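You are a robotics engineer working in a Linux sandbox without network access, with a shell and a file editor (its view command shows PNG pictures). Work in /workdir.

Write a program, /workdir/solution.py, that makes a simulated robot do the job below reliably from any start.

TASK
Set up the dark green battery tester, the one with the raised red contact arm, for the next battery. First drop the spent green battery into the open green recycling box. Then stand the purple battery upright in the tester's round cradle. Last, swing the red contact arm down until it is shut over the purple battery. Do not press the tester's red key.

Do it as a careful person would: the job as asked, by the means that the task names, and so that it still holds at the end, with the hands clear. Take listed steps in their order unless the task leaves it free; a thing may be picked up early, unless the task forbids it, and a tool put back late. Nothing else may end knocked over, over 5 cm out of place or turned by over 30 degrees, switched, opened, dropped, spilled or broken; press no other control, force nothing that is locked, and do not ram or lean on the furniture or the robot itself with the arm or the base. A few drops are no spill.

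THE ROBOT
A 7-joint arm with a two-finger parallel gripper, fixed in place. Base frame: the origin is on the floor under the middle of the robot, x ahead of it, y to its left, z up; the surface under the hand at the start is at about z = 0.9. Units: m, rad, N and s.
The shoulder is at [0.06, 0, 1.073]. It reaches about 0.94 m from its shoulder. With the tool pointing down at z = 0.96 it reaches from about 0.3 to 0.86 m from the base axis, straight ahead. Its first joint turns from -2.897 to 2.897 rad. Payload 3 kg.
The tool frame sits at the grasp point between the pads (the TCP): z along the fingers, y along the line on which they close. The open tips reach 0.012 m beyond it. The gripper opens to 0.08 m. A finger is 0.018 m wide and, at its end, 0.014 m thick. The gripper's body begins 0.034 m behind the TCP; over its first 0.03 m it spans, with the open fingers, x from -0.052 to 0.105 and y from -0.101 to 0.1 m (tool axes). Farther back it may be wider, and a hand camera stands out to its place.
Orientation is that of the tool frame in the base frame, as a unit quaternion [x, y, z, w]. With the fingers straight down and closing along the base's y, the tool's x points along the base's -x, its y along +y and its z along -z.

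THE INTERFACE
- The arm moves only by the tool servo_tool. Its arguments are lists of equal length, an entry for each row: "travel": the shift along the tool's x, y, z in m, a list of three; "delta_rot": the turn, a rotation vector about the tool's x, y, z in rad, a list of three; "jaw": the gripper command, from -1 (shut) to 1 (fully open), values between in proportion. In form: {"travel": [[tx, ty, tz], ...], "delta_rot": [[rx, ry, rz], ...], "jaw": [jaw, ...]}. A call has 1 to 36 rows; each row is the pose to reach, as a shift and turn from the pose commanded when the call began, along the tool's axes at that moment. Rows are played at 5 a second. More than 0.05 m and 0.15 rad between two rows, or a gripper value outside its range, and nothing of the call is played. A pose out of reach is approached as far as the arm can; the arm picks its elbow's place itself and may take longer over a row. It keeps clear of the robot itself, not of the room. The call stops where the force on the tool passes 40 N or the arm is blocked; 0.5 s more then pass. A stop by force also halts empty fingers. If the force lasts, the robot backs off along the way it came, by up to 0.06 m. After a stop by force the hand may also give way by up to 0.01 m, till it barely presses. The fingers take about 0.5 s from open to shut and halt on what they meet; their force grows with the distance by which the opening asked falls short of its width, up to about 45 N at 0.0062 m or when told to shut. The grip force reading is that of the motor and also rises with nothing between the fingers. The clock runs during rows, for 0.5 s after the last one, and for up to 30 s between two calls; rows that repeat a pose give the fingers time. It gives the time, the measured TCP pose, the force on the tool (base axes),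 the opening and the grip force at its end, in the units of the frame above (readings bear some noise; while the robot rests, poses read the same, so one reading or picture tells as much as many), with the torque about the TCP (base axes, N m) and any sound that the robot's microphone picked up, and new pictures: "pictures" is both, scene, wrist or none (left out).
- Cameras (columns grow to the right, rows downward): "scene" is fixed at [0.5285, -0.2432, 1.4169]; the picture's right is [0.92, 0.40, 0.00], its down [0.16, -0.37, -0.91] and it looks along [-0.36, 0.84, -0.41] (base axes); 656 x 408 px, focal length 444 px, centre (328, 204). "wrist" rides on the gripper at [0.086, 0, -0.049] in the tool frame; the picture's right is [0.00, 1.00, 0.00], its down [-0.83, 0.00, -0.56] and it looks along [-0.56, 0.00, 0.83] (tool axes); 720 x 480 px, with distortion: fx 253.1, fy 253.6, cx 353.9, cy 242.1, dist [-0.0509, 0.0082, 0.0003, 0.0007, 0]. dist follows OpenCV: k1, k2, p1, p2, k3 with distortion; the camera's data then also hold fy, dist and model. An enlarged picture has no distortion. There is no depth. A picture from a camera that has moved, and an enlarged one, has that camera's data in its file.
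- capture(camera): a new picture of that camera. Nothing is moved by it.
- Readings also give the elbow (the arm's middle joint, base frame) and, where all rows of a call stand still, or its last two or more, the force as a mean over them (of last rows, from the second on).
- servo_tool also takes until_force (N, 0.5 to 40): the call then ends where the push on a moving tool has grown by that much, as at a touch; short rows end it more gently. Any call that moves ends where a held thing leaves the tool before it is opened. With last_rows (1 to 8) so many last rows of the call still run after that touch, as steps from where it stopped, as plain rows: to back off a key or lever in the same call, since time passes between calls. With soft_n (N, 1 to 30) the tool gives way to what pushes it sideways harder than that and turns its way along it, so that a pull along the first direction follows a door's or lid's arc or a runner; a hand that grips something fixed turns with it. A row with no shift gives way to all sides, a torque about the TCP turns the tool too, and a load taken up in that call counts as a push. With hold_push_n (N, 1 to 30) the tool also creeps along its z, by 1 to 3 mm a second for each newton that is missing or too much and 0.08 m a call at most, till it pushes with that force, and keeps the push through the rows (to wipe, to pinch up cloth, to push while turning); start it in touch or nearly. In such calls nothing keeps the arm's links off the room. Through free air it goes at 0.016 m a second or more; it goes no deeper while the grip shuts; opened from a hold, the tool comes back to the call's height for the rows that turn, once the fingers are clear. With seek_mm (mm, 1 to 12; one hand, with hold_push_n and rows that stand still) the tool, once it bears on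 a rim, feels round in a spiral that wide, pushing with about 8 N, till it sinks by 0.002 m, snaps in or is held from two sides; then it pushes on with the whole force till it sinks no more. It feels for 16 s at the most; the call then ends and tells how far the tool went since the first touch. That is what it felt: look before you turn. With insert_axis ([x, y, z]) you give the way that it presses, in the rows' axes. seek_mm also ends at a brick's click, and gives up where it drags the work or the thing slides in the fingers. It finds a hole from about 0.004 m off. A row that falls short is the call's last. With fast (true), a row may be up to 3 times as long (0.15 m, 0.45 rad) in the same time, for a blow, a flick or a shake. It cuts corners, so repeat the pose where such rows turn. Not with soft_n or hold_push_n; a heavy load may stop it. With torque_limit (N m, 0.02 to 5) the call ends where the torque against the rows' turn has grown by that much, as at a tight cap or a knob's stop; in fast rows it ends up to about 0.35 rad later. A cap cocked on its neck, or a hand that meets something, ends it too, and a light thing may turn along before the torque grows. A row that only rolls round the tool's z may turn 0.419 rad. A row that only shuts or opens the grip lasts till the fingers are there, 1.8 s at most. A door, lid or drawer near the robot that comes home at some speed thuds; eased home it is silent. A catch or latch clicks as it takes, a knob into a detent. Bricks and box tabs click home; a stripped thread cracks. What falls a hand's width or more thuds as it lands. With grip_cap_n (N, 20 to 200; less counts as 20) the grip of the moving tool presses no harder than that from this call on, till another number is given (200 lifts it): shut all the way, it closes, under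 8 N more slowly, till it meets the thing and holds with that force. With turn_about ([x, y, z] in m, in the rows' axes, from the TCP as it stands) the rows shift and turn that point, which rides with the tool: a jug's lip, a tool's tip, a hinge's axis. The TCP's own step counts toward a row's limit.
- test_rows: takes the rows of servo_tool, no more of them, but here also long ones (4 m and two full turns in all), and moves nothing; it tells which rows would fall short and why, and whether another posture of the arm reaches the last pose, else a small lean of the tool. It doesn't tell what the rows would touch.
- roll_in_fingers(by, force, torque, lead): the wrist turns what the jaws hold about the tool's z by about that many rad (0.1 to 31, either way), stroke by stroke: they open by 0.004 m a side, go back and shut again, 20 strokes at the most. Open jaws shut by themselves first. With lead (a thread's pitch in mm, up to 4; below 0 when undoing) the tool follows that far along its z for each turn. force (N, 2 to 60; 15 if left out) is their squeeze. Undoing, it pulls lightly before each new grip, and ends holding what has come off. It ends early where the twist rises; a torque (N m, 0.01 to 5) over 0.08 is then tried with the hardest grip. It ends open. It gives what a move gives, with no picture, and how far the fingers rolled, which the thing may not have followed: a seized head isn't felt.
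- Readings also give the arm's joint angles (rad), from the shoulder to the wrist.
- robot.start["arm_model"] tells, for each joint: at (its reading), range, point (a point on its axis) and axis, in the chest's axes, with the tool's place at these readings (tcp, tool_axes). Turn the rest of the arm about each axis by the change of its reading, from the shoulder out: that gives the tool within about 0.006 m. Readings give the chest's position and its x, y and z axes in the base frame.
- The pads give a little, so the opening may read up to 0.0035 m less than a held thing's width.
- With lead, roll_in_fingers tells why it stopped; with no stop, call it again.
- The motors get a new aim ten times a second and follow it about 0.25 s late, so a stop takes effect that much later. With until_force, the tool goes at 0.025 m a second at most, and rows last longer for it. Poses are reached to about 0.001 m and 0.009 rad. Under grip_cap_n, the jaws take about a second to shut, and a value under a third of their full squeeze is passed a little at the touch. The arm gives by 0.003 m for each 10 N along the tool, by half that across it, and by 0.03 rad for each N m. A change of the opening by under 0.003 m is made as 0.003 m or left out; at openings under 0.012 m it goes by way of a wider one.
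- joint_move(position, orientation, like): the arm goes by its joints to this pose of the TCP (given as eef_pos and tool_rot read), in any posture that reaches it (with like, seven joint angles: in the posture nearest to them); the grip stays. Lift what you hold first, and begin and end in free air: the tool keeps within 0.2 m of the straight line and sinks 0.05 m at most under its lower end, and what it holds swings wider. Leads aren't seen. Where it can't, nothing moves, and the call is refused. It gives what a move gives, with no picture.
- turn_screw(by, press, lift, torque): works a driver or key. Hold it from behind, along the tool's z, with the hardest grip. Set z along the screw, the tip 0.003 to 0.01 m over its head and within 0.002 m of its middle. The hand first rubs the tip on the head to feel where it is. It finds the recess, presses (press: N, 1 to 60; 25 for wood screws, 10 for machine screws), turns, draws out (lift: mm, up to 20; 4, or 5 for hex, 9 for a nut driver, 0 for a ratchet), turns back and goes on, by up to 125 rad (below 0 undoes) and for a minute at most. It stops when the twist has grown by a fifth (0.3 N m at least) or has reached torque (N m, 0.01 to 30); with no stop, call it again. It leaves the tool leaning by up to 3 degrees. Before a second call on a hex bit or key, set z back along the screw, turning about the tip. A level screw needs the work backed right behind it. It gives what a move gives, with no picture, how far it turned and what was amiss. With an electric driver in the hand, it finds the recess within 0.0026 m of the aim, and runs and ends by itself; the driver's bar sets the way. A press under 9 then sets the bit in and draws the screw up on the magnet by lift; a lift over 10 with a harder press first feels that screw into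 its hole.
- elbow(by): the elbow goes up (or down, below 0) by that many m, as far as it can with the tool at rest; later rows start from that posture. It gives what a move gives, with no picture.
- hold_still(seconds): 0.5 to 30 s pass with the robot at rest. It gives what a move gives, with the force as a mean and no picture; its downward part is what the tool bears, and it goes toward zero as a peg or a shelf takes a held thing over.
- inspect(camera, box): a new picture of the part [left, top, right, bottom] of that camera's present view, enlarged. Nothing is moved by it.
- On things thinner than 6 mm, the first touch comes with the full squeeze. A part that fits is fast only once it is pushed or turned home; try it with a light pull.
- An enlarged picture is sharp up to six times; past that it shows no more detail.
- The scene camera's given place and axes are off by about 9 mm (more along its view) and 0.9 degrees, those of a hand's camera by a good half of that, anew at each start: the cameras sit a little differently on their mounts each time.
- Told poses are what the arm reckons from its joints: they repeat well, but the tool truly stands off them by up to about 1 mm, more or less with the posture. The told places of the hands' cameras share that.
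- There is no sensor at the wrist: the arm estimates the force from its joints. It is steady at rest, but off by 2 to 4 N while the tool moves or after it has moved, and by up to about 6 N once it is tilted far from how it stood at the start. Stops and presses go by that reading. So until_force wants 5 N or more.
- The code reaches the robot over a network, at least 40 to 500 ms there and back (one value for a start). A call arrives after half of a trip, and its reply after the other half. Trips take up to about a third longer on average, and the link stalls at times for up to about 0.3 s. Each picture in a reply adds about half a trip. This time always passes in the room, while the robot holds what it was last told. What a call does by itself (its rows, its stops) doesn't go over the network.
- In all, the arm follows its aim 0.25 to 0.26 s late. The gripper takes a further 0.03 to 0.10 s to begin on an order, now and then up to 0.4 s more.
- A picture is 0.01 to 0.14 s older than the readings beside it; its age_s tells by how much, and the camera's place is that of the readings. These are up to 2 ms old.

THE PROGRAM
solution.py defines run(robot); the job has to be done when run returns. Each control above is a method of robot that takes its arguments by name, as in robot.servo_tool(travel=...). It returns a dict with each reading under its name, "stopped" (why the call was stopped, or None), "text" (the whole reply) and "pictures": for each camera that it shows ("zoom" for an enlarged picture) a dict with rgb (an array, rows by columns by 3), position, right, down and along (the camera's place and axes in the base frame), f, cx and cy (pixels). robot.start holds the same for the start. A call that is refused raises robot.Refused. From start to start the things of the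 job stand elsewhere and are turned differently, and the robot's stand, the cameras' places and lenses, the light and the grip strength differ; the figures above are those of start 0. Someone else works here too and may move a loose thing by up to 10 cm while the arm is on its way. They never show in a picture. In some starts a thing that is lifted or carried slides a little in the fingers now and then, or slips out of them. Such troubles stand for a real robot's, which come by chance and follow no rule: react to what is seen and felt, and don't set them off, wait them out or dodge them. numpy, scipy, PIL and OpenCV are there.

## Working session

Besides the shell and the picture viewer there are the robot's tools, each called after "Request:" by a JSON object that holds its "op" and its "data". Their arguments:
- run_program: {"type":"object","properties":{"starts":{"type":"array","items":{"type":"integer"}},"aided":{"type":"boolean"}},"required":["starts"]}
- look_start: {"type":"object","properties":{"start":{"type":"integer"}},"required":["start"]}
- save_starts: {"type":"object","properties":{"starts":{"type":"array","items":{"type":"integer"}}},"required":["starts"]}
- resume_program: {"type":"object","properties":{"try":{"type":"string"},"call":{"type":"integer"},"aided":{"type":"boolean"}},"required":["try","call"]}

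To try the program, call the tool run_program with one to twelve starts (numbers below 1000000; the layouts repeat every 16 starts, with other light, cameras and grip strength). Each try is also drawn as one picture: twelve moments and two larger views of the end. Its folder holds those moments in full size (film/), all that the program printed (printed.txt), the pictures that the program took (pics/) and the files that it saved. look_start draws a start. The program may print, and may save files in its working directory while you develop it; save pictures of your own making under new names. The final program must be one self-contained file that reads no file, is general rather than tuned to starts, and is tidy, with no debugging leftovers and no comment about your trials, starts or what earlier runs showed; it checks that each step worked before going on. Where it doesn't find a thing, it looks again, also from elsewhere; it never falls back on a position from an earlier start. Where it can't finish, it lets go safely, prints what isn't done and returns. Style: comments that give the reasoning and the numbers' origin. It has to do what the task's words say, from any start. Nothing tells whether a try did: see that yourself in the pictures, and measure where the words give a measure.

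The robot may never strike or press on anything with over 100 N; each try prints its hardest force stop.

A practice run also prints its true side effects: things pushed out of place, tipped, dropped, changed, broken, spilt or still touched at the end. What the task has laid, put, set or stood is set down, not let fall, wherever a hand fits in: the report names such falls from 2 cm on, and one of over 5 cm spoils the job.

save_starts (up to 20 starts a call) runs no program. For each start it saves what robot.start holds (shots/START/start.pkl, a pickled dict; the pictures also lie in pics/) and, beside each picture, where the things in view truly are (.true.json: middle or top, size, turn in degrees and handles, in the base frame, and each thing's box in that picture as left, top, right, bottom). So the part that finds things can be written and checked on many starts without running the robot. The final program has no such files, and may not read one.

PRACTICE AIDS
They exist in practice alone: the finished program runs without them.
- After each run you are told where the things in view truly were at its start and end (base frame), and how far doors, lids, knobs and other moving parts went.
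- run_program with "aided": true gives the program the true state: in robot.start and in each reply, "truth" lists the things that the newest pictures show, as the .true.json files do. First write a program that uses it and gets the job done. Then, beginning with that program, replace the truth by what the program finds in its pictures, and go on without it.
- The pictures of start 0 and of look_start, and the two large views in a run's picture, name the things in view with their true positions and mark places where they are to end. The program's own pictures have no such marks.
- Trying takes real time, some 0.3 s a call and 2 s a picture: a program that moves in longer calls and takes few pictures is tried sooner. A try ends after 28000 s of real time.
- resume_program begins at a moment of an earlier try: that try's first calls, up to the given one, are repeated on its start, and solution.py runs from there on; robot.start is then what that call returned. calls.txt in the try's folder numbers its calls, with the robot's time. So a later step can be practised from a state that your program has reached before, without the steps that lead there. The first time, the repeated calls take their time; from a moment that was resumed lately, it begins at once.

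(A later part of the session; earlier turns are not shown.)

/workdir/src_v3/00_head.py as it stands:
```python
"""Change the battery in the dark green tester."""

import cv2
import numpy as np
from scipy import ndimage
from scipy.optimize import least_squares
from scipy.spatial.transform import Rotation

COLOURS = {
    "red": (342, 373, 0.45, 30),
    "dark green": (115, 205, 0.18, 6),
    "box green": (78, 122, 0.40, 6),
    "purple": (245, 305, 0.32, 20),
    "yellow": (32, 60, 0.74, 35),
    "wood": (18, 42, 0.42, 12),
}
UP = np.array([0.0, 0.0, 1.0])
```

```bash
cd /workdir; cat src/60_job.py
```

```text
# ---------------------------------------------------------------- the job

# At this lean the gripper's body stays a centimetre clear of the raised arm at the cradle.
LEAN = 0.4
# A standing battery is taken this far under its top; so far it can slide and still be held.
GRASP_DEPTH = 0.020
# This far over a lying battery's axis, the fingertips stay 7 mm off what it lies on.
LYING_GRASP = 0.003
# 10 mm of play on either side of a battery, and 12 mm on either side of the paddle.
GRASP_OPENING, PADDLE_OPENING = 0.054, 0.048
# From this far back the fingertips are clear of a battery, and the camera sees it whole.
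STANDOFF = 0.055
# The least force (N) that counts as a touch: the arm's estimate is off by up to 4 N in motion.
TOUCH = 7
# The arm lies on the battery at up to 3 degrees, and is measured to about as much.
SHUT = np.radians(6)
# A label in full view scores 0.6 to 0.95, a chance patch of its colour up to 0.4.
FAIR_FIT = 0.45
# More strain than this (see Room.strain) is not worth a try.
MOST_STRAIN = 0.14

# Poses (u, v, z, heading, lean). HOME overlooks the work from the free side of the counter,
# FACING shows cradle and arm, and the survey sees the tester from several sides and heights.
HOME = np.array([-0.15, -0.08, 1.22, 0.0, 0.0])
FACING = np.array([-0.07, -0.03, 1.08, 0.0, 0.35])
SURVEY = [HOME, np.array([-0.05, -0.09, 1.13, 0.7, 0.0]), np.array([-0.05, 0.0, 1.13, -0.7, 0.0]), FACING,
          backed(np.array([0.0, 0.0, DECK + LENGTH - GRASP_DEPTH, 0.0, LEAN]), STANDOFF)]
# Together these show the counter before, beside and behind the tester.
LOOKOUTS = np.array([[-0.18, 0.00, 1.12, -0.9, 0.2], [-0.20, -0.33, 1.12, 1.2, 0.2], [-0.20, -0.15, 1.17, 0.0, 0.0],
                     [-0.18, 0.02, 1.15, 0.7, 0.2], [0.08, -0.24, 1.10, 1.3, 0.0], [0.06, 0.06, 1.12, -0.7, 0.0]])
# The free counter before the tester, where a battery can be set down; the best places come first.
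FREE_U, FREE_V = [-0.17, -0.145, -0.20], [-0.08, -0.12, -0.04, -0.18]


class Stuck(Exception):
    """A step can't be finished; the message says why."""


def upright_lean(held):
    """The lean of the hand at which the held battery (in the tool frame) stands plus pole up."""
    return np.arctan2(-held.axis[0], -held.axis[2])


def crosswise(held):
    """Whether the battery is held by its ends or rims rather than along the pads."""
    return held.axis[1] != 0


def standing_up_grasp(battery, lean=0.45, skew=0.0):
    """Taken near its plus pole with the hand leaning over that pole, a lying battery stands up when
    the hand leans back by a quarter turn less that lean; the gripper's body then clears the counter."""
    return np.r_[battery.middle + 0.016 * battery.axis + LYING_GRASP * UP, battery.heading + np.pi + skew, lean]


def grasps(kind, battery):
    """Groups of grasp poses, the best first, with their penalties (in m of clearance) and opening."""
    leans = [0, 0.25, -0.25, 0.5, -0.5, 0.75, -0.75, -1.0]
    if abs(battery.axis[2]) > 0.5:
        # The purple one, if upside down, has to be laid flat first; that takes a grasp from the side.
        best = -1.0 if kind == "purple" and battery.axis[2] < 0 else LEAN
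        options = grid(HEADINGS, [LEAN, 0.33, *leans], [GRASP_DEPTH, 0.013])
        yield ([np.r_[battery.middle + (LENGTH / 2 - depth) * UP, heading, lean] for heading, lean, depth in options],
               np.abs(options - [0, best, GRASP_DEPTH]) @ [0.002, 0.05, 0.7], GRASP_OPENING)
        return
    # The closing pads turn a battery that lies a little askew, which helps in tight places.
    skews, middle = [0, 0.3, -0.3], battery.middle + LYING_GRASP * UP
    options = grid([0, np.pi], skews, leans, [0, 0.016, -0.016])
    poses = [np.r_[middle + shift * battery.axis, battery.heading + turn + skew, lean]
             for turn, skew, lean, shift in options]
    penalties = np.abs(options) @ [0.0003, 0.01, 0.008, 0.2]
    if kind == "purple":
        options = grid([0.45, 0.55, 0.7, 0.35, 0.28], skews)
        poses += [standing_up_grasp(battery, lean, skew) for lean, skew in options]
        penalties = np.r_[penalties + 0.03, np.abs(options - [0.45, 0]) @ [0.03, 0.01]]
    yield poses, penalties, GRASP_OPENING
    # One that lies close to something is taken by its ends, by the fingertips alone, or across its rims.
    options = grid(HEADINGS, leans, [0, 0.005])
    yield ([np.r_[middle + rise * UP, battery.heading + turn, lean] for turn, lean, rise in options],
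           0.012 * np.abs(np.sin(2 * options[:, 0])) + np.abs(options) @ [0, 0.008, 1.0], FULLY_OPEN)


class Job:
    def __init__(self, robot):
        self.robot, self.hand = robot, Hand(robot)
        self.room = Room(self.hand)
        # The battery in the fingers: its colour, and how it lies in the tool frame.
        self.kind, self.held = None, None
        # How many moves were blocked, and how many grasps in a row came to nothing.
        self.bumps, self.missed = 0, 0

    # ---- getting about

    def travel(self, goal):
        """Go to a pose by a clear way; returns False if there is none or the load is lost."""
        hand = self.hand
        if hand.swivelled:
            hand.raise_elbow()
        start, width = hand.pose, hand.state["width"]
        ways = self.room.routes(start, hand.unwound(goal), width, self.held)
        way = next((way for way in ways[:12] if hand.reaches(*way)), None)
        if way is None:
            return False
        # A stop takes 0.25 s to work, so the steps are split up where something is near.
        poses = path([start, *way], STEP, TURN)
        gaps = self.room.clearance(poses, width, self.held)
        parts = 1 + (gaps < 0.5 * BERTH) + (gaps < 0.25 * BERTH).astype(int)
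        arrived = hand.move(*np.vstack([np.linspace(a, b, n + 1)[1:]
                                        for a, b, n in zip([start, *poses], poses, parts)]))
        if self.held and not self.holding():
            return False
        self.bumps += not arrived
        if not arrived and self.bumps > 2:
            raise Stuck("something is in the arm's way")
        return arrived

    def best_pose(self, poses, penalties, opening=GRASP_OPENING, approach=lambda pose: pose, load=None, ignored=None):
        """The clearest of the poses that can be reached from their approach poses, or None."""
        hand, room = self.hand, self.room
        poses = np.array([hand.unwound(pose) for pose in poses])
        before = np.array([approach(pose) for pose in poses])
        gaps = np.minimum(room.clearance(before, opening, load, ignored), room.clearance(poses, opening, None, ignored))
        strains = np.maximum(room.strain(before), room.strain(poses))
        # Past half the berth, more clearance is worth nothing.
        costs = penalties + 0.5 * strains - np.minimum(gaps, BERTH / 2)
        order = [k for k in np.argsort(costs) if gaps[k] > 0.001 and strains[k] < MOST_STRAIN]
        return next((poses[k] for k in order[:30] if hand.reaches(before[k], poses[k])), None)

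    def look(self):
        """A new picture from the hand. The box may be moved at any time, so it is looked for in each."""
        view = self.hand.look()
        if view.place[2] > RIM + 0.03:
            box, score = spot_box(view)
            if score > 0.6:
                self.room.box = box
        return view

    # ---- finding the tester

    def glimpse_tester(self):
        """The tester's rough pose from the pictures at hand, else with the hand turned to either side."""
        hand, start = self.hand, self.hand.pose
        pictures = {camera: Picture(data) for camera, data in self.robot.start["pictures"].items()}
        for turn in (0.0, 0.8, 1.6, -0.8):
            if turn:
                hand.move(start + [0, 0, 0, turn, 0], until_force=TOUCH)
                pictures = {camera: hand.picture(camera) for camera in pictures}
            wrist, scene = (spot_tester(View(pictures[camera])) for camera in ("wrist", "scene"))
            # The scene camera is farther off and less well placed, so it has to fit clearly better.
            frame, score = scene if scene[1] > max(wrist[1] + 0.1 * (wrist[1] > 0.7), 0.7) else wrist
            if score > 0.7:
                return frame
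        raise Stuck("the tester is not to be seen")

    def edge_away(self):
        """The hand may begin right beside the press lever: first shift it to where it is freer."""
        start = self.hand.pose
        shifts = 0.06 * unit(grid([0, -1, 1], [0, -1, 1], [0], [0], [0]))
        gaps = [self.room.clearance(start + part * shifts, FULLY_OPEN) for part in (0.25, 0.5, 0.75, 1.0)]
        self.hand.move(start + shifts[np.argmax(np.minimum(gaps, BERTH).sum(0))], step=0.01)

    def find_tester(self):
        hand = self.hand
        hand.frame = self.glimpse_tester()
        self.edge_away()
        if not any(self.travel(pose) for pose in [HOME, *LOOKOUTS]):
            raise Stuck("the arm finds no clear way to the tester")
        frame, score = spot_tester(View(hand.picture()))
        if score > 0.8:
            hand.frame = frame
        # The cradle leaves a battery 1.5 mm of play, and the camera's told place is off by 5 mm.
        # Views of the tester's panel from several sides settle both that and the tester's pose.
        traces, error, best = [], np.inf, 0.3
        for count, pose in enumerate(2 * SURVEY, 1):
            if self.travel(pose):
                if hand.swivelled and pose is SURVEY[1]:
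                    hand.square_shoulder()
                view = self.look()
                trace = trace_panel(view.picture, hand.frame, hand.mount)
                if trace:
                    traces.append(trace)
                    hand.frame, hand.mount, error = calibrate(traces, hand.frame)
                purple, score = spot_battery(view, "purple", self.room.in_sight)
                if score > best:
                    self.room.batteries["purple"], best = purple, score
            if count >= len(SURVEY) and len(traces) >= 3 and error < 0.5:
                return
        raise Stuck("the tester could not be measured")

    # ---- finding, taking and setting down a battery

    def sight(self, kind, view=None):
        """The battery of that colour as a picture shows it, or None."""
        view = view or self.look()
        battery, score = SEATED, seated_score(view, kind)
        if score < FAIR_FIT:
            battery, score = spot_battery(view, kind, self.room.in_sight)
        if score < FAIR_FIT:
            return None
        self.room.batteries[kind] = battery
        return battery

    def find(self, kind):
        """Look for a battery from here, from farther back, from the lookouts and with the scene camera."""
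        battery = self.sight(kind)
        for pose in [backed(raised(self.hand.pose, 0.04), 0.06), *LOOKOUTS, HOME]:
            if battery is None and self.travel(pose):
                battery = self.sight(kind)
        return battery or self.sight(kind, View(self.hand.picture("scene"), self.hand.frame))

    def holding(self):
        diagonal = np.hypot(LENGTH, 2 * RADIUS)
        return self.held is not None and self.hand.grips(2 * RADIUS, diagonal if crosswise(self.held) else None)

    def plan_grasp(self, kind, battery):
        """The best grasp pose and its opening, or None for both."""
        for poses, penalties, opening in grasps(kind, battery):
            # After a miss the order is shuffled a little, so that the same try isn't made again.
            penalties += np.random.default_rng(self.missed).uniform(0, 0.008 * self.missed, len(poses))
            pose = self.best_pose(poses, penalties, opening, lambda pose: backed(pose, STANDOFF), ignored=kind)
            if pose is not None:
                return pose, opening
        return None, None

    def grip(self, kind, battery):
        """Shut the fingers on a battery; returns whether they hold it."""
        hand = self.hand
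        # It may roll or be moved meanwhile, so go on only when a close look finds it where it was.
        for _ in range(8):
            grasp, opening = self.plan_grasp(kind, battery)
            if grasp is None:
                return False
            hand.set_jaws(opening)
            if not self.travel(backed(grasp, STANDOFF)):
                return False
            expected, battery = battery, self.sight(kind)
            if battery is None:
                return False
            if battery.near(expected, 0.003):
                break
        else:
            return False
        grasp[:3] += battery.middle - expected.middle
        hand.move(grasp, step=0.01, until_force=TOUCH + 3)
        # A touch within the last 6 mm still leaves the fingertips past the battery's axis.
        if np.linalg.norm(hand.pose[:3] - grasp[:3]) > 0.006:
            hand.move(backed(grasp, STANDOFF), step=0.015)
            return False
        hand.set_jaws(0.0, grip_cap_n=200)
        # The pads centre the battery between them. If they read its diameter, it lies along them.
        pose = hand.pose
        axes = tool_axes(pose)
        axis = battery.axis @ axes * [1, opening == FULLY_OPEN and not hand.grips(2 * RADIUS), 1]
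        self.kind, self.held = kind, Battery((battery.middle - pose[:3]) @ axes * [1, 0, 1], axis)
        return self.holding()

    def pick(self, kind, battery):
        """Take a battery and lift it; returns whether it is in the fingers."""
        if not self.grip(kind, battery):
            self.missed += 1
            if self.missed > 5:
                raise Stuck(f"the {kind} battery can't be taken from where it is")
            return False
        self.missed = 0
        lift = 0.025 + CRADLE_DEPTH * (self.room.batteries.pop(kind) is SEATED)
        return self.hand.move(raised(self.hand.pose, lift), step=0.01) and self.holding()

    def over(self, point, heading, lean):
        """The pose that brings the held battery's middle to a point."""
        return np.r_[point - tool_axes(np.r_[0, 0, 0, heading, lean]) @ self.held.middle, heading, lean]

    def upright_at(self, u, v, foot, heading):
        return self.over(np.r_[u, v, foot + LENGTH / 2], heading, upright_lean(self.held))

    def release(self):
        """Open, and draw the fingers off: back or up, whichever is freer."""
        pose, opening = self.hand.pose, FULLY_OPEN if self.hand.state["width"] > 0.04 else GRASP_OPENING
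        if self.holding():
            axes = tool_axes(pose)
            self.room.batteries[self.kind] = Battery(pose[:3] + axes @ self.held.middle, axes @ self.held.axis)
        self.held = None
        self.hand.set_jaws(opening)
        ways = np.array([backed(pose, STANDOFF), raised(pose, STANDOFF)])
        gaps = np.minimum(self.room.clearance(ways, opening, ignored=self.kind), BERTH)
        self.hand.move(ways[np.argmax(gaps)], step=0.015)

    def rests(self):
        """Groups of poses that rest the held battery on the free counter, with their penalties."""
        room, axis, lean = self.room, self.held.axis, upright_lean(self.held)
        options = grid(FREE_U, FREE_V, HEADINGS[::2])
        penalties = np.abs(options - [FREE_U[0], FREE_V[0], 0]) @ [0.03, 0.03, 0.003]
        if not crosswise(self.held) and abs(lean) < 1.35:
            yield [self.upright_at(u, v, COUNTER, heading) for u, v, heading in options], penalties
        # Where the grasp doesn't allow that, lay it so that it can be taken for standing up.
        level = 0.0 if abs(axis[1]) > 0.95 else lean - np.sign(lean) * np.pi / 2
        poses = [self.over(np.r_[u, v, COUNTER + RADIUS], heading, level) for u, v, heading in options]
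        next_grasps = np.array([standing_up_grasp(Battery([u, v, COUNTER + RADIUS], tool_axes(pose) @ axis))
                                for (u, v, _), pose in zip(options, poses)])
        pinched = room.clearance(next_grasps, GRASP_OPENING) < 0.005
        yield poses, penalties + room.strain(next_grasps) + 0.05 * pinched

    def put_down(self):
        """Lower the held battery onto the counter until it touches."""
        for poses, penalties in self.rests():
            rest = self.best_pose(poses, penalties, approach=lambda pose: raised(pose, GRASP_DEPTH), load=self.held)
            if rest is not None and self.travel(raised(rest, GRASP_DEPTH)):
                self.hand.move(raised(rest, -0.007), step=0.004, until_force=TOUCH)
                return
            if not self.holding():
                return
        # With no way to a free place, whatever lies under it has to do.
        pose = self.hand.pose
        self.hand.move(raised(pose, COUNTER + 0.01 - pose[2]), until_force=TOUCH)

    def let_go(self):
        """End with the hand empty, open and a little way back, whatever it was doing."""
        if self.hand.opening > 0:
            return
        if self.holding():
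            self.put_down()
        if self.hand.state["width"] < 0.02:
            # The battery has slipped out and may lie right beside the fingers.
            self.hand.move(raised(self.hand.pose, 0.02), step=0.01)
        self.release()

    # ---- step 1: the green battery into the box

    def hover_over_box(self):
        """Bring the held battery over the box's middle; returns whether it is there."""
        room = self.room
        for _ in range(5):
            box = room.box
            # A small lean lets the hand come lowest and the camera look in afterwards.
            options = grid(HEADINGS[6:19], [0.25, 0.4, 0.5], [0, -0.012])
            poses = [self.over(np.r_[box[0] + shift, box[1], RIM + LENGTH / 2 + 0.015], heading, lean)
                     for heading, lean, shift in options]
            hover = self.best_pose(poses, np.abs(options - [0, 0.25, 0]) @ [0.002, 0.01, 0.1], load=self.held)
            if hover is None or not self.travel(hover):
                return False
            # The opening leaves 35 mm of play; the second look shows whether the box stands still.
            for _ in range(4):
                before = room.box
                self.look()
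                if np.linalg.norm(room.box[:2] - before[:2]) < 0.005:
                    break
            if np.linalg.norm(room.box[:2] - box[:2]) < 0.016:
                return True
        return False

    def drop_into_box(self):
        """Returns whether the battery was let go over the box's opening."""
        hand = self.hand
        # Plan as if it hung as low in the fingers as it can.
        self.held = Battery(self.held.middle - GRASP_DEPTH * UP @ tool_axes(hand.pose), self.held.axis)
        if not self.hover_over_box():
            return False
        # The shorter the fall the better: go down till the hand is 1 cm from the rim.
        hover = hand.pose
        lower = np.array([raised(hover, -drop) for drop in np.arange(0, 0.08, 0.005)])
        free = np.sum(np.cumprod(self.room.clearance(lower[1:], GRASP_OPENING) > 0.010))
        if not (hand.move(lower[free], step=0.01, until_force=TOUCH + 3) and self.holding()):
            return False
        self.held = None
        hand.set_jaws(min(hand.state["width"] + 0.02, FULLY_OPEN))
        hand.move(raised(hand.pose, 0.01))
        return True

    def box_has_battery(self):
        """Look down into the box, each time from the pose that shows most of what is yet unseen."""
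        box, now = self.room.box, self.hand.pose
        poses = grid(box[0] + np.array([0.02, 0, -0.02]), box[1] + np.array([0, -0.03, 0.03]), [1.075, 1.10],
                     now[3] + np.arange(-1.6, 1.7, 0.4), [0.0, 0.1, 0.2, 0.3])
        spots = box_spots(box, 0.01).reshape(-1, 3)

        def shown(pose):
            axes = tool_axes(pose)
            eye = pose[:3] + axes @ LENS
            # The picture reaches 42 degrees from its centre.
            return through_opening(eye, box, spots) & (unit(spots - eye) @ axes @ LENS_AXIS > np.cos(np.radians(42)))

        for _ in range(3):
            gains = np.array([shown(pose).sum() for pose in poses])
            pose = self.best_pose(poses, 0.003 * np.abs(poses[:, 3] - now[3]) - 0.0003 * gains)
            if pose is not None:
                self.travel(pose)
            # A battery shows 1 cm2 or more, by how it lies; the grain in a dark box up to 0.2 cm2.
            if box_contents(self.look(), self.room.box) > 0.5e-4:
                return True
            spots = spots[~shown(self.hand.pose)]
        return False

    def discard_green(self):
        for pose in LOOKOUTS:
            if self.room.box is None and self.travel(pose):
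                self.look()
        if self.room.box is None:
            raise Stuck("the recycling box is not to be seen")
        dropped = False
        for _ in range(8):
            battery = self.find("green")
            if battery is None:
                # Let go over the opening and nowhere outside: it is in a corner of the box.
                if dropped or self.box_has_battery():
                    return
                raise Stuck("the green battery is not to be seen")
            if in_box(battery.middle, self.room.box):
                return
            dropped = self.pick("green", battery) and self.drop_into_box()
            if not dropped:
                self.let_go()
            elif self.box_has_battery():
                return
        raise Stuck("the green battery could not be brought to the box")

    # ---- step 2: the purple battery into the cradle

    def gauge_held(self):
        """Measure how the purple battery sits in the fingers now, as it may have slid."""
        view, pose = self.look(), self.hand.pose
        axes = tool_axes(pose)

        def slid(moves):
            # Between the pads it can shift along the tool's x and z and turn about its y.
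            turns = Rotation.from_rotvec(np.outer(moves[:, 2], [0, 1, 0]))
            middles = turns.apply(self.held.middle) + moves[:, [0]] * [1, 0, 0] + moves[:, [1]] * [0, 0, 1]
            return pose[:3] + middles @ axes.T, turns.apply(self.held.axis) @ axes.T

        judge = label_judge(view, "purple", pose[:3] + axes @ self.held.middle, 0.06)

        def score(moves):
            return judge(*slid(moves))

        moves = grid(np.arange(-0.025, 0.026, 0.005), np.arange(-0.015, 0.031, 0.005), np.arange(-0.6, 0.61, 0.15))
        move, _ = climb(score, moves[np.argmax(score(moves))], [0.002, 0.002, 0.05], 3)
        battery, fit = refine_purple(view, Battery(*(x[0] for x in slid(move[None]))), 0.003, 0.003, 0.05)
        if fit > 0.6:
            # Across the pads it is centred, which they know better than the camera.
            self.held = Battery((battery.middle - pose[:3]) @ axes * [1, 0, 1], battery.axis @ axes * [1, 0, 1])

    def cradle_heading(self):
        """The heading at which the battery, as it is held, can be lowered into the cradle, or None."""
        if crosswise(self.held) or not 0 < upright_lean(self.held) < 0.7:
            return None
        headings = HEADINGS[8:17]
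        pose = self.best_pose([self.upright_at(0, 0, DECK, heading) for heading in headings],
                              0.004 * np.abs(headings), approach=lambda pose: raised(pose, 0.04))
        return None if pose is None else pose[3]

    def lower_into_cradle(self, heading):
        """Returns whether the battery, still held, is seen to stand on the cradle's floor."""
        hand = self.hand
        hand.move(self.upright_at(0, 0, DECK + CRADLE_DEPTH + 0.008, heading), step=0.008, until_force=TOUCH)
        if not self.holding():
            return False
        self.gauge_held()
        # Aim 5 mm under the cradle's floor, so that the touch ends the move.
        hand.move(*[self.upright_at(0, 0, DECK + rise, heading) for rise in (CRADLE_DEPTH + 0.004, -0.005)],
                  step=0.004, until_force=TOUCH)
        if self.holding() and seated_score(self.look(), "purple") > FAIR_FIT:
            return True
        # The cradle's play is hardly more than the aim's error of 1 mm, so it may bear on the rim.
        if self.holding():
            hand.feel_for_hole()
        return self.holding() and seated_score(self.look(), "purple") > FAIR_FIT

    def seat(self):
        """Stand the held battery in the cradle and let go; returns whether that was done."""
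        hand = self.hand
        # It is carried low to just before the tester, and only there lifted over the cradle's rim.
        for u, foot in ((-0.115, DECK - 0.005), (0.0, DECK + CRADLE_DEPTH + GRASP_DEPTH + 0.004)):
            heading = self.cradle_heading()
            if heading is None or not self.travel(self.upright_at(u, 0, foot, heading)):
                return False
            self.gauge_held()
        for _ in range(3):
            if self.lower_into_cradle(heading):
                self.release()
                return True
            if not (self.holding() and hand.move(raised(hand.pose, 0.025), step=0.01) and self.holding()):
                break
            self.gauge_held()
        return False

    def load_purple(self):
        battery = self.room.batteries.get("purple")
        # A fallen battery takes up to three rounds: to lay it right, to stand it up, to seat it.
        for _ in range(16):
            battery = battery or self.find("purple")
            if battery is None:
                raise Stuck("the purple battery is not to be seen")
            if battery is SEATED:
                return
            if not (self.pick("purple", battery) and self.seat()):
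                self.let_go()
            battery = None
        raise Stuck("the purple battery could not be seated")

    # ---- step 3: the contact arm

    def swing(self, start):
        """Take the paddle by its sides and lead it along its arc until it bears on the battery."""
        hand = self.hand

        def at(angle):
            # The slight lean keeps the wrist out from under the shelf.
            return np.r_[arm_point(angle, PADDLE_RADIUS), 0.0, 0.15]

        hand.set_jaws(PADDLE_OPENING)
        if not self.travel(backed(at(start), 0.03)):
            return
        if hand.move(at(start), step=0.01, until_force=TOUCH + 3):
            # A light grip lets the paddle turn between the pads; it needs a second to build up.
            hand.set_jaws(0.0, grip_cap_n=20)
            hand.set_jaws(0.0)
            if hand.grips(2 * PADDLE_HALF[1]):
                arc = [at(angle) for angle in np.arange(start, np.radians(9), -np.radians(5))]
                if hand.move(at(start), *arc[1:]):
                    # Aiming 3 mm past the battery presses it home with some 10 N, as the arm gives.
                    hand.move(*[at(angle) for angle in np.radians([7, 5, 3, 1, -1])], until_force=25)
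        hand.set_jaws(PADDLE_OPENING)
        hand.move(backed(hand.pose, 0.035))

    def shut_arm(self):
        angle = RAISED
        for _ in range(3):
            self.swing(angle)
            self.travel(FACING)
            view = self.look()
            angle, score = arm_angle(view)
            if score > 0.4 and angle < SHUT:
                # The paddle hides part of the label.
                if seated_score(view, "purple") < FAIR_FIT - 0.1:
                    raise Stuck("the purple battery is not under the arm")
                return
            # Near its top stop the paddle is seen end on, and its angle can't be told.
            if score < 0.4 or angle > np.radians(85):
                angle = RAISED
        raise Stuck("the contact arm is not seen shut")

    def withdraw(self):
        """Leave nothing in the fingers and take the hand clear of the work."""
        self.bumps = 0
        if self.hand.frame.any():
            self.let_go()
            self.travel(HOME)


def run(robot):
    job = Job(robot)
    steps = [("find the tester", job.find_tester),
             ("drop the green battery into the box", job.discard_green),
             ("stand the purple battery in the cradle", job.load_purple),
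             ("shut the contact arm", job.shut_arm)]
    try:
        while steps:
            steps[0][1]()
            steps.pop(0)
    except (Stuck, robot.Refused) as reason:
        print(f"Stopped: {reason}.")
    try:
        job.withdraw()
    except (Stuck, robot.Refused) as reason:
        print(f"The hand could not be taken clear: {reason}.")
    print(f"Not done: {'; '.join(name for name, _ in steps)}." if steps else "Done.")
```

```bash
cd /workdir; cat src/00_head.py src/40_hand.py src/50_room.py
```

```text
"""Set up the dark green battery tester for the next battery.

The spent green battery goes into the recycling box, the purple one is stood in the cradle, and
the contact arm is swung down on it. Each step ends with a look at what it did, and is taken up
again from what is seen if a battery slid, fell or was moved.

The cameras give no depth, so things are found by fitting models of their known size to the
pictures. The tester is found first. It sets the bench frame, in which all later poses are given:
the origin lies under the cradle's middle, u points to the tester's back, v to its left, z up.
Units are m, rad and N.
"""

import cv2
import numpy as np
from scipy import ndimage
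from scipy.optimize import least_squares
from scipy.spatial.transform import Rotation

# Hue from and to (degrees), least saturation and least value (of 255). Taken from the things'
# own pixels and widened, as light, shade and the cameras' colour casts vary.
COLOURS = {
    "red": (342, 373, 0.45, 30),
    "dark green": (115, 205, 0.18, 6),
    "box green": (78, 122, 0.40, 6),
    "purple": (245, 305, 0.32, 20),
    "yellow": (32, 60, 0.74, 35),
    "wood": (18, 42, 0.42, 12),
}
UP = np.array([0.0, 0.0, 1.0])


# ---------------------------------------------------------------- moving the hand

# From the robot's data sheet.
FULLY_OPEN = 0.08
SHOULDER = np.array([0.06, 0.0, 1.073])       # base frame
LENS = np.array([0.086, 0.0, -0.049])         # the hand camera, tool frame
LENS_AXIS = np.array([-0.56, 0.0, 0.83])
MIDDLE_ROLL = -0.785                          # the middle of the last joint's range
MOST_ROWS = 36
# A row may shift by 0.05 m and turn by 0.15 rad; these leave room for the reading's noise.
STEP, TURN = 0.035, 0.11


def tool_axes(poses):
    """The tool's axes (as columns) at poses (u, v, z, heading, lean).

    The fingers point down and lean towards the heading; the camera trails behind them.
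    """
    heading, lean = poses[..., 3], poses[..., 4, None]
    forward = np.stack([np.cos(heading), np.sin(heading), 0 * heading], -1)
    left, along = np.cross(UP, forward), forward * np.sin(lean) - UP * np.cos(lean)
    return np.stack([np.cross(left, along), left, along], -1)


def backed(pose, distance):
    """The pose drawn back along the fingers."""
    return np.r_[pose[:3] - distance * tool_axes(pose)[:, 2], pose[3:]]


def raised(pose, rise):
    return pose + np.r_[0, 0, rise, 0, 0]


def path(poses, step, turn):
    """Poses at most step (m) and turn (rad) apart, from the first one (left out) through the others."""
    rows = []
    for a, b in zip(poses, poses[1:]):
        count = max(np.linalg.norm(b[:3] - a[:3]) / step, np.linalg.norm(b[3:] - a[3:]) / turn, 1)
        rows.extend(np.linspace(a, b, int(np.ceil(count - 1e-6)) + 1)[1:])
    return np.array(rows)


class Hand:
    """The tool and its camera, in the bench frame (the base frame until the tester is found)."""

    def __init__(self, robot):
        self.robot, self.state = robot, robot.start
        self.frame, self.mount = np.zeros(3), np.zeros(6)
        self.aim, self.opening = self.reading(), FULLY_OPEN

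    def reading(self):
        return np.array(self.state["eef_pos"]), Rotation.from_quat(self.state["tool_rot"])

    def to_bench(self, point):
        return spin(-self.frame[2]) @ (point - np.r_[self.frame[:2], 0])

    @property
    def shoulder(self):
        return self.to_bench(SHOULDER)

    def unwound(self, pose, roll=MIDDLE_ROLL):
        """The same pose, its heading taken by whole turns nearest to a reading of the last joint.

        That joint reads the direction from the shoulder to the hand less the heading. Straight
        moves between such headings never run across its stop.
        """
        away = pose[:3] - self.shoulder
        middle = np.arctan2(away[1], away[0]) - roll
        return np.r_[pose[:3], middle + wrapped(pose[3] - middle), pose[4]]

    @property
    def pose(self):
        place, turn = self.reading()
        axes = spin(-self.frame[2]) @ turn.as_matrix()
        heading, lean = np.arctan2(-axes[0, 1], axes[1, 1]), np.arctan2(-axes[2, 0], -axes[2, 2])
        return self.unwound(np.r_[self.to_bench(place), heading, lean], self.state["joint angles"][6])

    def grips(self, width, widest=None):
        """Whether something of this width, or range of widths, is squeezed; it reads up to 3.5 mm less."""
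        return width - 0.005 < self.state["width"] < (widest or width) + 0.003 and self.state["grip_force"] > 8

    def rows(self, poses):
        """The poses as servo_tool wants them: relative to the pose last commanded."""
        place, turn = self.aim
        places = poses[:, :3] @ spin(self.frame[2]).T + np.r_[self.frame[:2], 0]
        turns = Rotation.from_matrix(spin(self.frame[2]) @ tool_axes(poses))
        vectors = (turn.inv() * turns).as_rotvec()
        # Past half a turn a rotation vector flips over; the rows must go on smoothly instead.
        for k in range(1, len(vectors)):
            if np.linalg.norm(vectors[k] - vectors[k - 1]) > np.pi:
                vectors[k] -= 2 * np.pi * unit(vectors[k])
        return dict(travel=turn.inv().apply(places - place).tolist(), delta_rot=vectors.tolist(),
                    jaw=[2 * self.opening / FULLY_OPEN - 1] * len(poses))

    def reaches(self, *poses):
        """Whether the arm can go straight through the poses; nothing moves."""
        try:
            return "would fall short" not in self.robot.test_rows(
                **self.rows(path([self.pose, *poses], 0.15, 0.5)))["text"]
        except self.robot.Refused:
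            return False

    def play(self, rows, **options):
        """One servo_tool call; returns whether it ran to its end."""
        self.state = self.robot.servo_tool(**rows, **options)
        place, turn = self.aim
        place, turn = place + turn.apply(rows["travel"][-1]), turn * Rotation.from_rotvec(rows["delta_rot"][-1])
        at, turned = self.reading()
        arrived = not self.state["stopped"] and np.linalg.norm(at - place) < 0.01
        # A stop moves the commanded pose to about where the tool is. Otherwise it is known, and
        # only pulled a little towards the reading so that no error can build up.
        pull = 0.3 if arrived else 1.0
        self.aim = (place + pull * (at - place),
                    turn * Rotation.from_rotvec(pull * (turn.inv() * turned).as_rotvec()))
        return arrived

    def move(self, *poses, step=STEP, **options):
        """Go straight through the poses; returns whether the tool arrived."""
        rows = path([self.pose, *poses], step, TURN)
        return all(self.play(self.rows(rows[k:k + MOST_ROWS]), **options) for k in range(0, len(rows), MOST_ROWS))

    def set_jaws(self, opening, **options):
        self.opening = opening
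        self.play(dict(travel=[[0, 0, 0]], delta_rot=[[0, 0, 0]], jaw=[2 * opening / FULLY_OPEN - 1]), **options)

    def feel_for_hole(self):
        """Press the load lightly down and lead it round, by up to 4 mm, until it sinks."""
        pose = self.pose
        self.play(self.rows(pose[None]), hold_push_n=8, seek_mm=4, insert_axis=(-UP @ tool_axes(pose)).tolist())

    @property
    def swivelled(self):
        """Whether the third joint has swung the elbow to the side, where it is apt to meet things."""
        return abs(self.state["joint angles"][2]) > 0.8

    def raise_elbow(self):
        """As high as it will go; the tool stays where it is."""
        self.state = self.robot.elbow(by=0.3)

    def square_shoulder(self):
        """Let the first joint take over the third's turn. With the upper arm upright the two share
        an axis, so the tool hardly moves; straight moves can't get across this posture."""
        first, second, third, *others = self.state["joint angles"]
        if abs(second) < 0.25:
            self.state = self.robot.joint_move(position=self.state["eef_pos"], orientation=self.state["tool_rot"],
                                               like=[first + third, 0, 0, *others])
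            self.aim = self.reading()

    def picture(self, camera="wrist"):
        return Picture(self.robot.capture(camera=camera)["pictures"][camera])

    def look(self):
        return View(self.picture(), self.frame, self.mount)


# ---------------------------------------------------------------- keeping clear of the room

# What stands round the tester, measured on the workbench and rounded outwards, as keep-out blocks:
# u from and to, v from and to, z from and to, and a radius grown round the block.
FIXTURES = np.array([
    [-0.340, 0.300, -2.000, 2.000, 0.000, 0.900, 0.000],    # counter
    [0.245, 0.500, -2.000, 2.000, 0.000, 2.000, 0.000],     # wall
    [-0.078, 0.078, -0.135, 0.055, 0.000, 0.904, 0.000],    # tester: foot plate
    [-0.058, 0.058, -0.118, 0.038, 0.000, 0.935, 0.000],    # ... case
    [-0.040, -0.016, -0.098, -0.062, 0.000, 0.946, 0.006],  # ... red key, with a berth
    [-0.019, 0.019, -0.019, 0.019, 0.000, 0.950, 0.005],    # ... cradle
    [0.035, 0.053, -0.012, 0.012, 0.000, 1.010, 0.000],     # ... post
    [0.043, 0.062, -0.007, 0.007, 1.000, 1.060, 0.000],     # ... raised arm
    [0.055, 0.072, -0.012, 0.012, 1.060, 1.097, 0.000],     # ... and its paddle
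    [-0.100, -0.100, -0.420, -0.260, 0.930, 0.979, 0.030],  # light bulbs
    [-0.130, -0.070, -0.470, -0.210, 0.000, 0.908, 0.000],  # their rack
    [-0.040, 0.120, -0.440, -0.240, 0.000, 0.906, 0.000],   # yellow tester: foot plate
    [-0.020, 0.100, -0.420, -0.260, 0.000, 0.951, 0.000],   # ... case
    [-0.015, 0.075, -0.410, -0.285, 0.000, 0.976, 0.000],   # ... socket and key
    [-0.266, -0.054, -0.606, -0.514, 0.000, 1.012, 0.000],  # tins
    [-0.270, -0.210, 0.030, 0.350, 0.000, 0.926, 0.000],    # soap bars
    [-0.100, 0.087, 0.175, 0.305, 0.000, 0.908, 0.000],     # soap press: foot plate
    [-0.085, 0.005, 0.185, 0.295, 0.000, 0.945, 0.000],     # ... anvil
    [-0.062, 0.080, 0.212, 0.268, 0.000, 1.140, 0.000],     # ... column and head
    *[[u, u, 0.24, 0.24, z, z, 0.020] for u, z in np.linspace([-0.005, 1.122], [-0.145, 1.305], 10)],  # ... lever
    [0.174, 0.250, -0.190, 0.750, 1.355, 1.380, 0.000],     # rail
    [0.160, 0.250, 0.160, 0.750, 1.230, 1.390, 0.000],      # dusters
    [0.035, 0.250, -2.000, 2.000, 1.470, 2.000, 0.000],     # shelf
    [0.075, 0.250, -0.065, -0.025, 1.398, 1.500, 0.000],    # its bracket
    [-0.200, 0.250, 0.400, 2.000, 0.000, 1.200, 0.000],     # machine on the left
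    [-0.200, 0.250, -2.000, -0.680, 0.000, 1.400, 0.000],   # cabinet on the right
])

# The hand as balls (x, y, z, radius in the tool frame). The spans are the data sheet's; the
# corners of body and camera are bevelled, and the wrist is that of the arm model.
HAND = np.vstack([
    grid([-0.028, -0.009, 0.009, 0.028], np.linspace(-0.101, 0.101, 11), [-0.034], [0]),          # body: face
    grid([-0.052, 0.035], np.linspace(-0.101, 0.101, 11), [-0.045, -0.07, -0.10], [0]),           # ... sides
    grid([-0.008], [-0.101, 0.101], [-0.064, -0.10], [0]),                                        # ... ends
    grid([0.055, 0.075], [-0.025, 0, 0.025], [-0.036], [0]),                                      # camera: lens
    grid([0.105], [-0.025, 0, 0.025], [-0.054, -0.085], [0]),                                     # ... back
    grid([0], [0], [-0.13, -0.18, -0.23], [0.052]),                                               # wrist
    grid([0.035], [-0.035], [-0.135], [0.04]),                                                    # ... its handle
    grid([-0.018, 0.018], [-0.018, 0.018], [-0.27], [0.022]),                                     # ... its top
])
# The distance that is kept from everything where there is a choice: some three times the map's error.
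BERTH = 0.03
# Heights to travel at: over the counter, the tester, the box, the raised arm and the press lever.
LEVELS = (0.97, 1.02, 1.07, 1.10, 1.13, 1.20, 1.37)
# Detours lead over the free counter, past either side of the raised arm, or round the press lever.
DETOURS = [(-0.13, 0.0), (0.04, -0.055), (0.04, 0.055), (-0.31, 0.34)]
# A cost that no clear way reaches.
BLOCKED = 10000
# By the arm model the forearm ends this far behind the TCP, and this far off the tool's axis.
WRIST, WRIST_OFFSET = 0.207, 0.088


def block_distance(points, middles, halves):
    """Signed distances from points to blocks that lie along the axes; one block to a column."""
    gaps = np.abs(points[..., None, :] - middles) - halves
    return np.linalg.norm(np.maximum(gaps, 0), axis=-1) + np.minimum(gaps.max(-1), 0)


def finger_balls(opening):
    """The fingers thicken from 14 mm at the tips to about 26 mm at the body."""
    one = np.array([[0, opening / 2 + 0.007, 0.003, 0.009], [0, opening / 2 + 0.009, -0.010, 0.011],
                    [0, opening / 2 + 0.013, -0.024, 0.014]])
    return np.vstack([one, one * [1, -1, 1, 1]])


def battery_balls(battery):
    """Three balls that cover a battery to within 5 mm of its rims."""
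    return np.array([[*(battery.middle + k * battery.axis), RADIUS + 0.001] for k in (-0.015, 0, 0.015)])


class Room:
    """The fixtures, and the loose things where they were last seen."""

    def __init__(self, hand):
        self.hand, self.box, self.batteries = hand, None, {}

    def balls(self, poses, opening, load):
        """Middles (one row for each pose) and radii of the balls for hand, load and forearm."""
        axes = tool_axes(poses)
        balls = np.vstack([HAND, finger_balls(opening)] + ([battery_balls(load)] if load else []))
        points = poses[:, None, :3] + np.einsum("nij,mj->nmi", axes, balls[:, :3])
        # The forearm ends on the side of the elbow (0.33 m over the shoulder), and bulges to its right.
        along, elbow = axes[:, :, 2], self.hand.shoulder + 0.33 * UP
        wrist = poses[:, :3] - WRIST * along
        right = unit(np.cross(along, elbow - wrist))
        end = wrist + WRIST_OFFSET * np.cross(right, along)
        forearm = [end, end - 0.075 * right] + [end + k * unit(elbow - end) - 0.03 * right for k in (0.08, 0.16, 0.24)]
        return np.concatenate([points, np.stack(forearm, 1)], 1), np.r_[balls[:, 3], [0.058] * len(forearm)]

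    def distance(self, points, batteries=()):
        """From each point to the nearest fixture, the box or one of the batteries; below 0 inside."""
        blocks = np.vstack([FIXTURES] + [battery_balls(battery)[:, [0, 0, 1, 1, 2, 2, 3]] for battery in batteries])
        lows, highs = blocks[:, 0:6:2], blocks[:, 1:6:2]
        # Blocks far from all the points are left out, for speed.
        cloud = points.reshape(-1, 3)
        near = np.all((lows < cloud.max(0) + 0.12) & (highs > cloud.min(0) - 0.12), 1)
        gaps = block_distance(points, (lows + highs)[near] / 2, (highs - lows)[near] / 2) - blocks[near, 6]
        gaps = gaps.min(-1, initial=1.0)
        if self.box is not None:
            local = (points - np.r_[self.box[:2], COUNTER + BOX_HALF[2]]) @ spin(self.box[2])
            gaps = np.minimum(gaps, block_distance(local, np.zeros(3), BOX_HALF)[..., 0])
        return gaps

    def in_sight(self, eye, point):
        """Whether a point lies over the counter between tins and machine, with nothing before it."""
        # The blocks are rounded outwards, hence the slack.
        return (-0.34 < point[0] < 0.245 and -0.48 < point[1] < 0.4
                and self.distance(np.linspace(point, eye, 60)).min() > -0.008)

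    def clearance(self, poses, opening, load=None, ignored=None):
        """The least distance (m) between the room and the hand with its load, for each pose."""
        points, radii = self.balls(np.atleast_2d(poses), opening, load)
        batteries = [battery for kind, battery in self.batteries.items() if kind != ignored]
        return (self.distance(points, batteries) - radii).min(1)

    def strain(self, poses):
        """How awkward each pose is for the arm, as a distance (m) that it would rather be away.

        By the arm model the elbow is folded to its stop with the wrist 0.30 m from the shoulder's
        axis, and the wrist is straight, and flips over, at a lean of 0.55 rad away from it.
        """
        along = tool_axes(poses)[:, :, 2]
        away = (poses[:, :3] - WRIST * along - self.hand.shoulder) * [1, 1, 0]
        forward = np.sum(along * unit(away), 1)
        return np.maximum(0.35 - np.linalg.norm(away, axis=1), 0) + np.maximum(forward - np.sin(0.45), 0)

    def rate(self, way, opening, load, ends):
        """The cost of a way, in steps of 2 cm, and its least clearance away from its ends."""
        poses = path(way, 0.02, 0.15)
        gaps = self.clearance(poses, opening, load)
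        # Nearness to things weighs most. High up the arm may meet the mast of its own stand.
        cost = np.sum(1 + 15 * np.maximum(1 - gaps / BERTH, 0) ** 2 + 100 * self.strain(poses)
                      + 40 * np.maximum(poses[:, 2] - 1.27, 0))
        if load:
            # A load may slip, so it is kept low, and off the key.
            cost += np.sum(10 * (poses[:, 2] - COUNTER) + 15 * (np.linalg.norm(poses[:, :2] - KEY, axis=1) < 0.05))
        # The ends are as they are: from them the clearance need only grow by 3 mm a step.
        steps = 0.003 * np.arange(len(poses))
        excused = gaps > np.minimum(ends[0] + steps, ends[1] + steps[::-1]) - 0.004
        return cost + BLOCKED * np.sum(~excused & (gaps < 0.005)), gaps[~excused].min(initial=1.0)

    def routes(self, start, goal, opening, load):
        """Clear ways from start to goal, best first."""
        ends = self.clearance([start, goal], opening, load)
        if ends[1] < 0:
            return []
        ways = [[start, goal]]
        for height in LEVELS * int(np.linalg.norm(goal - start) > 0.03):
            up, over = raised(start, max(0, height - start[2])), raised(goal, max(0, height - goal[2]))
            ways.append([start, up, over, goal])
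            ways += [[start, up, np.r_[u, v, height, turned[3:]], over, goal]
                     for u, v in DETOURS for turned in (start, goal)]
        rated = sorted(((*self.rate(way, opening, load, ends), way) for way in ways), key=lambda r: r[0])
        # Where even the best is tight, bend the first few by trial and error.
        random = np.random.default_rng(0)
        for cost, gap, way in rated[:3]:
            if rated[0][1] > BERTH / 2 or (rated[0][0] < BLOCKED and cost > 1.3 * rated[0][0]):
                break
            way = np.vstack([start, path(way, 0.1, 1.0)])
            for _ in range(250 * (len(way) > 2)):
                bent, first = way.copy(), random.integers(1, len(way) - 1)
                bent[first:-1][:random.integers(1, 4)] += random.normal(0, [0.015, 0.015, 0.012, 0.15, 0.06])
                rating = self.rate(bent, opening, load, ends)
                if rating[0] < cost:
                    (cost, gap), way = rating, bent
            rated = sorted([*rated, (cost, gap, way)], key=lambda r: r[0])
        return [way[1:] for cost, _, way in rated if cost < BLOCKED]
```

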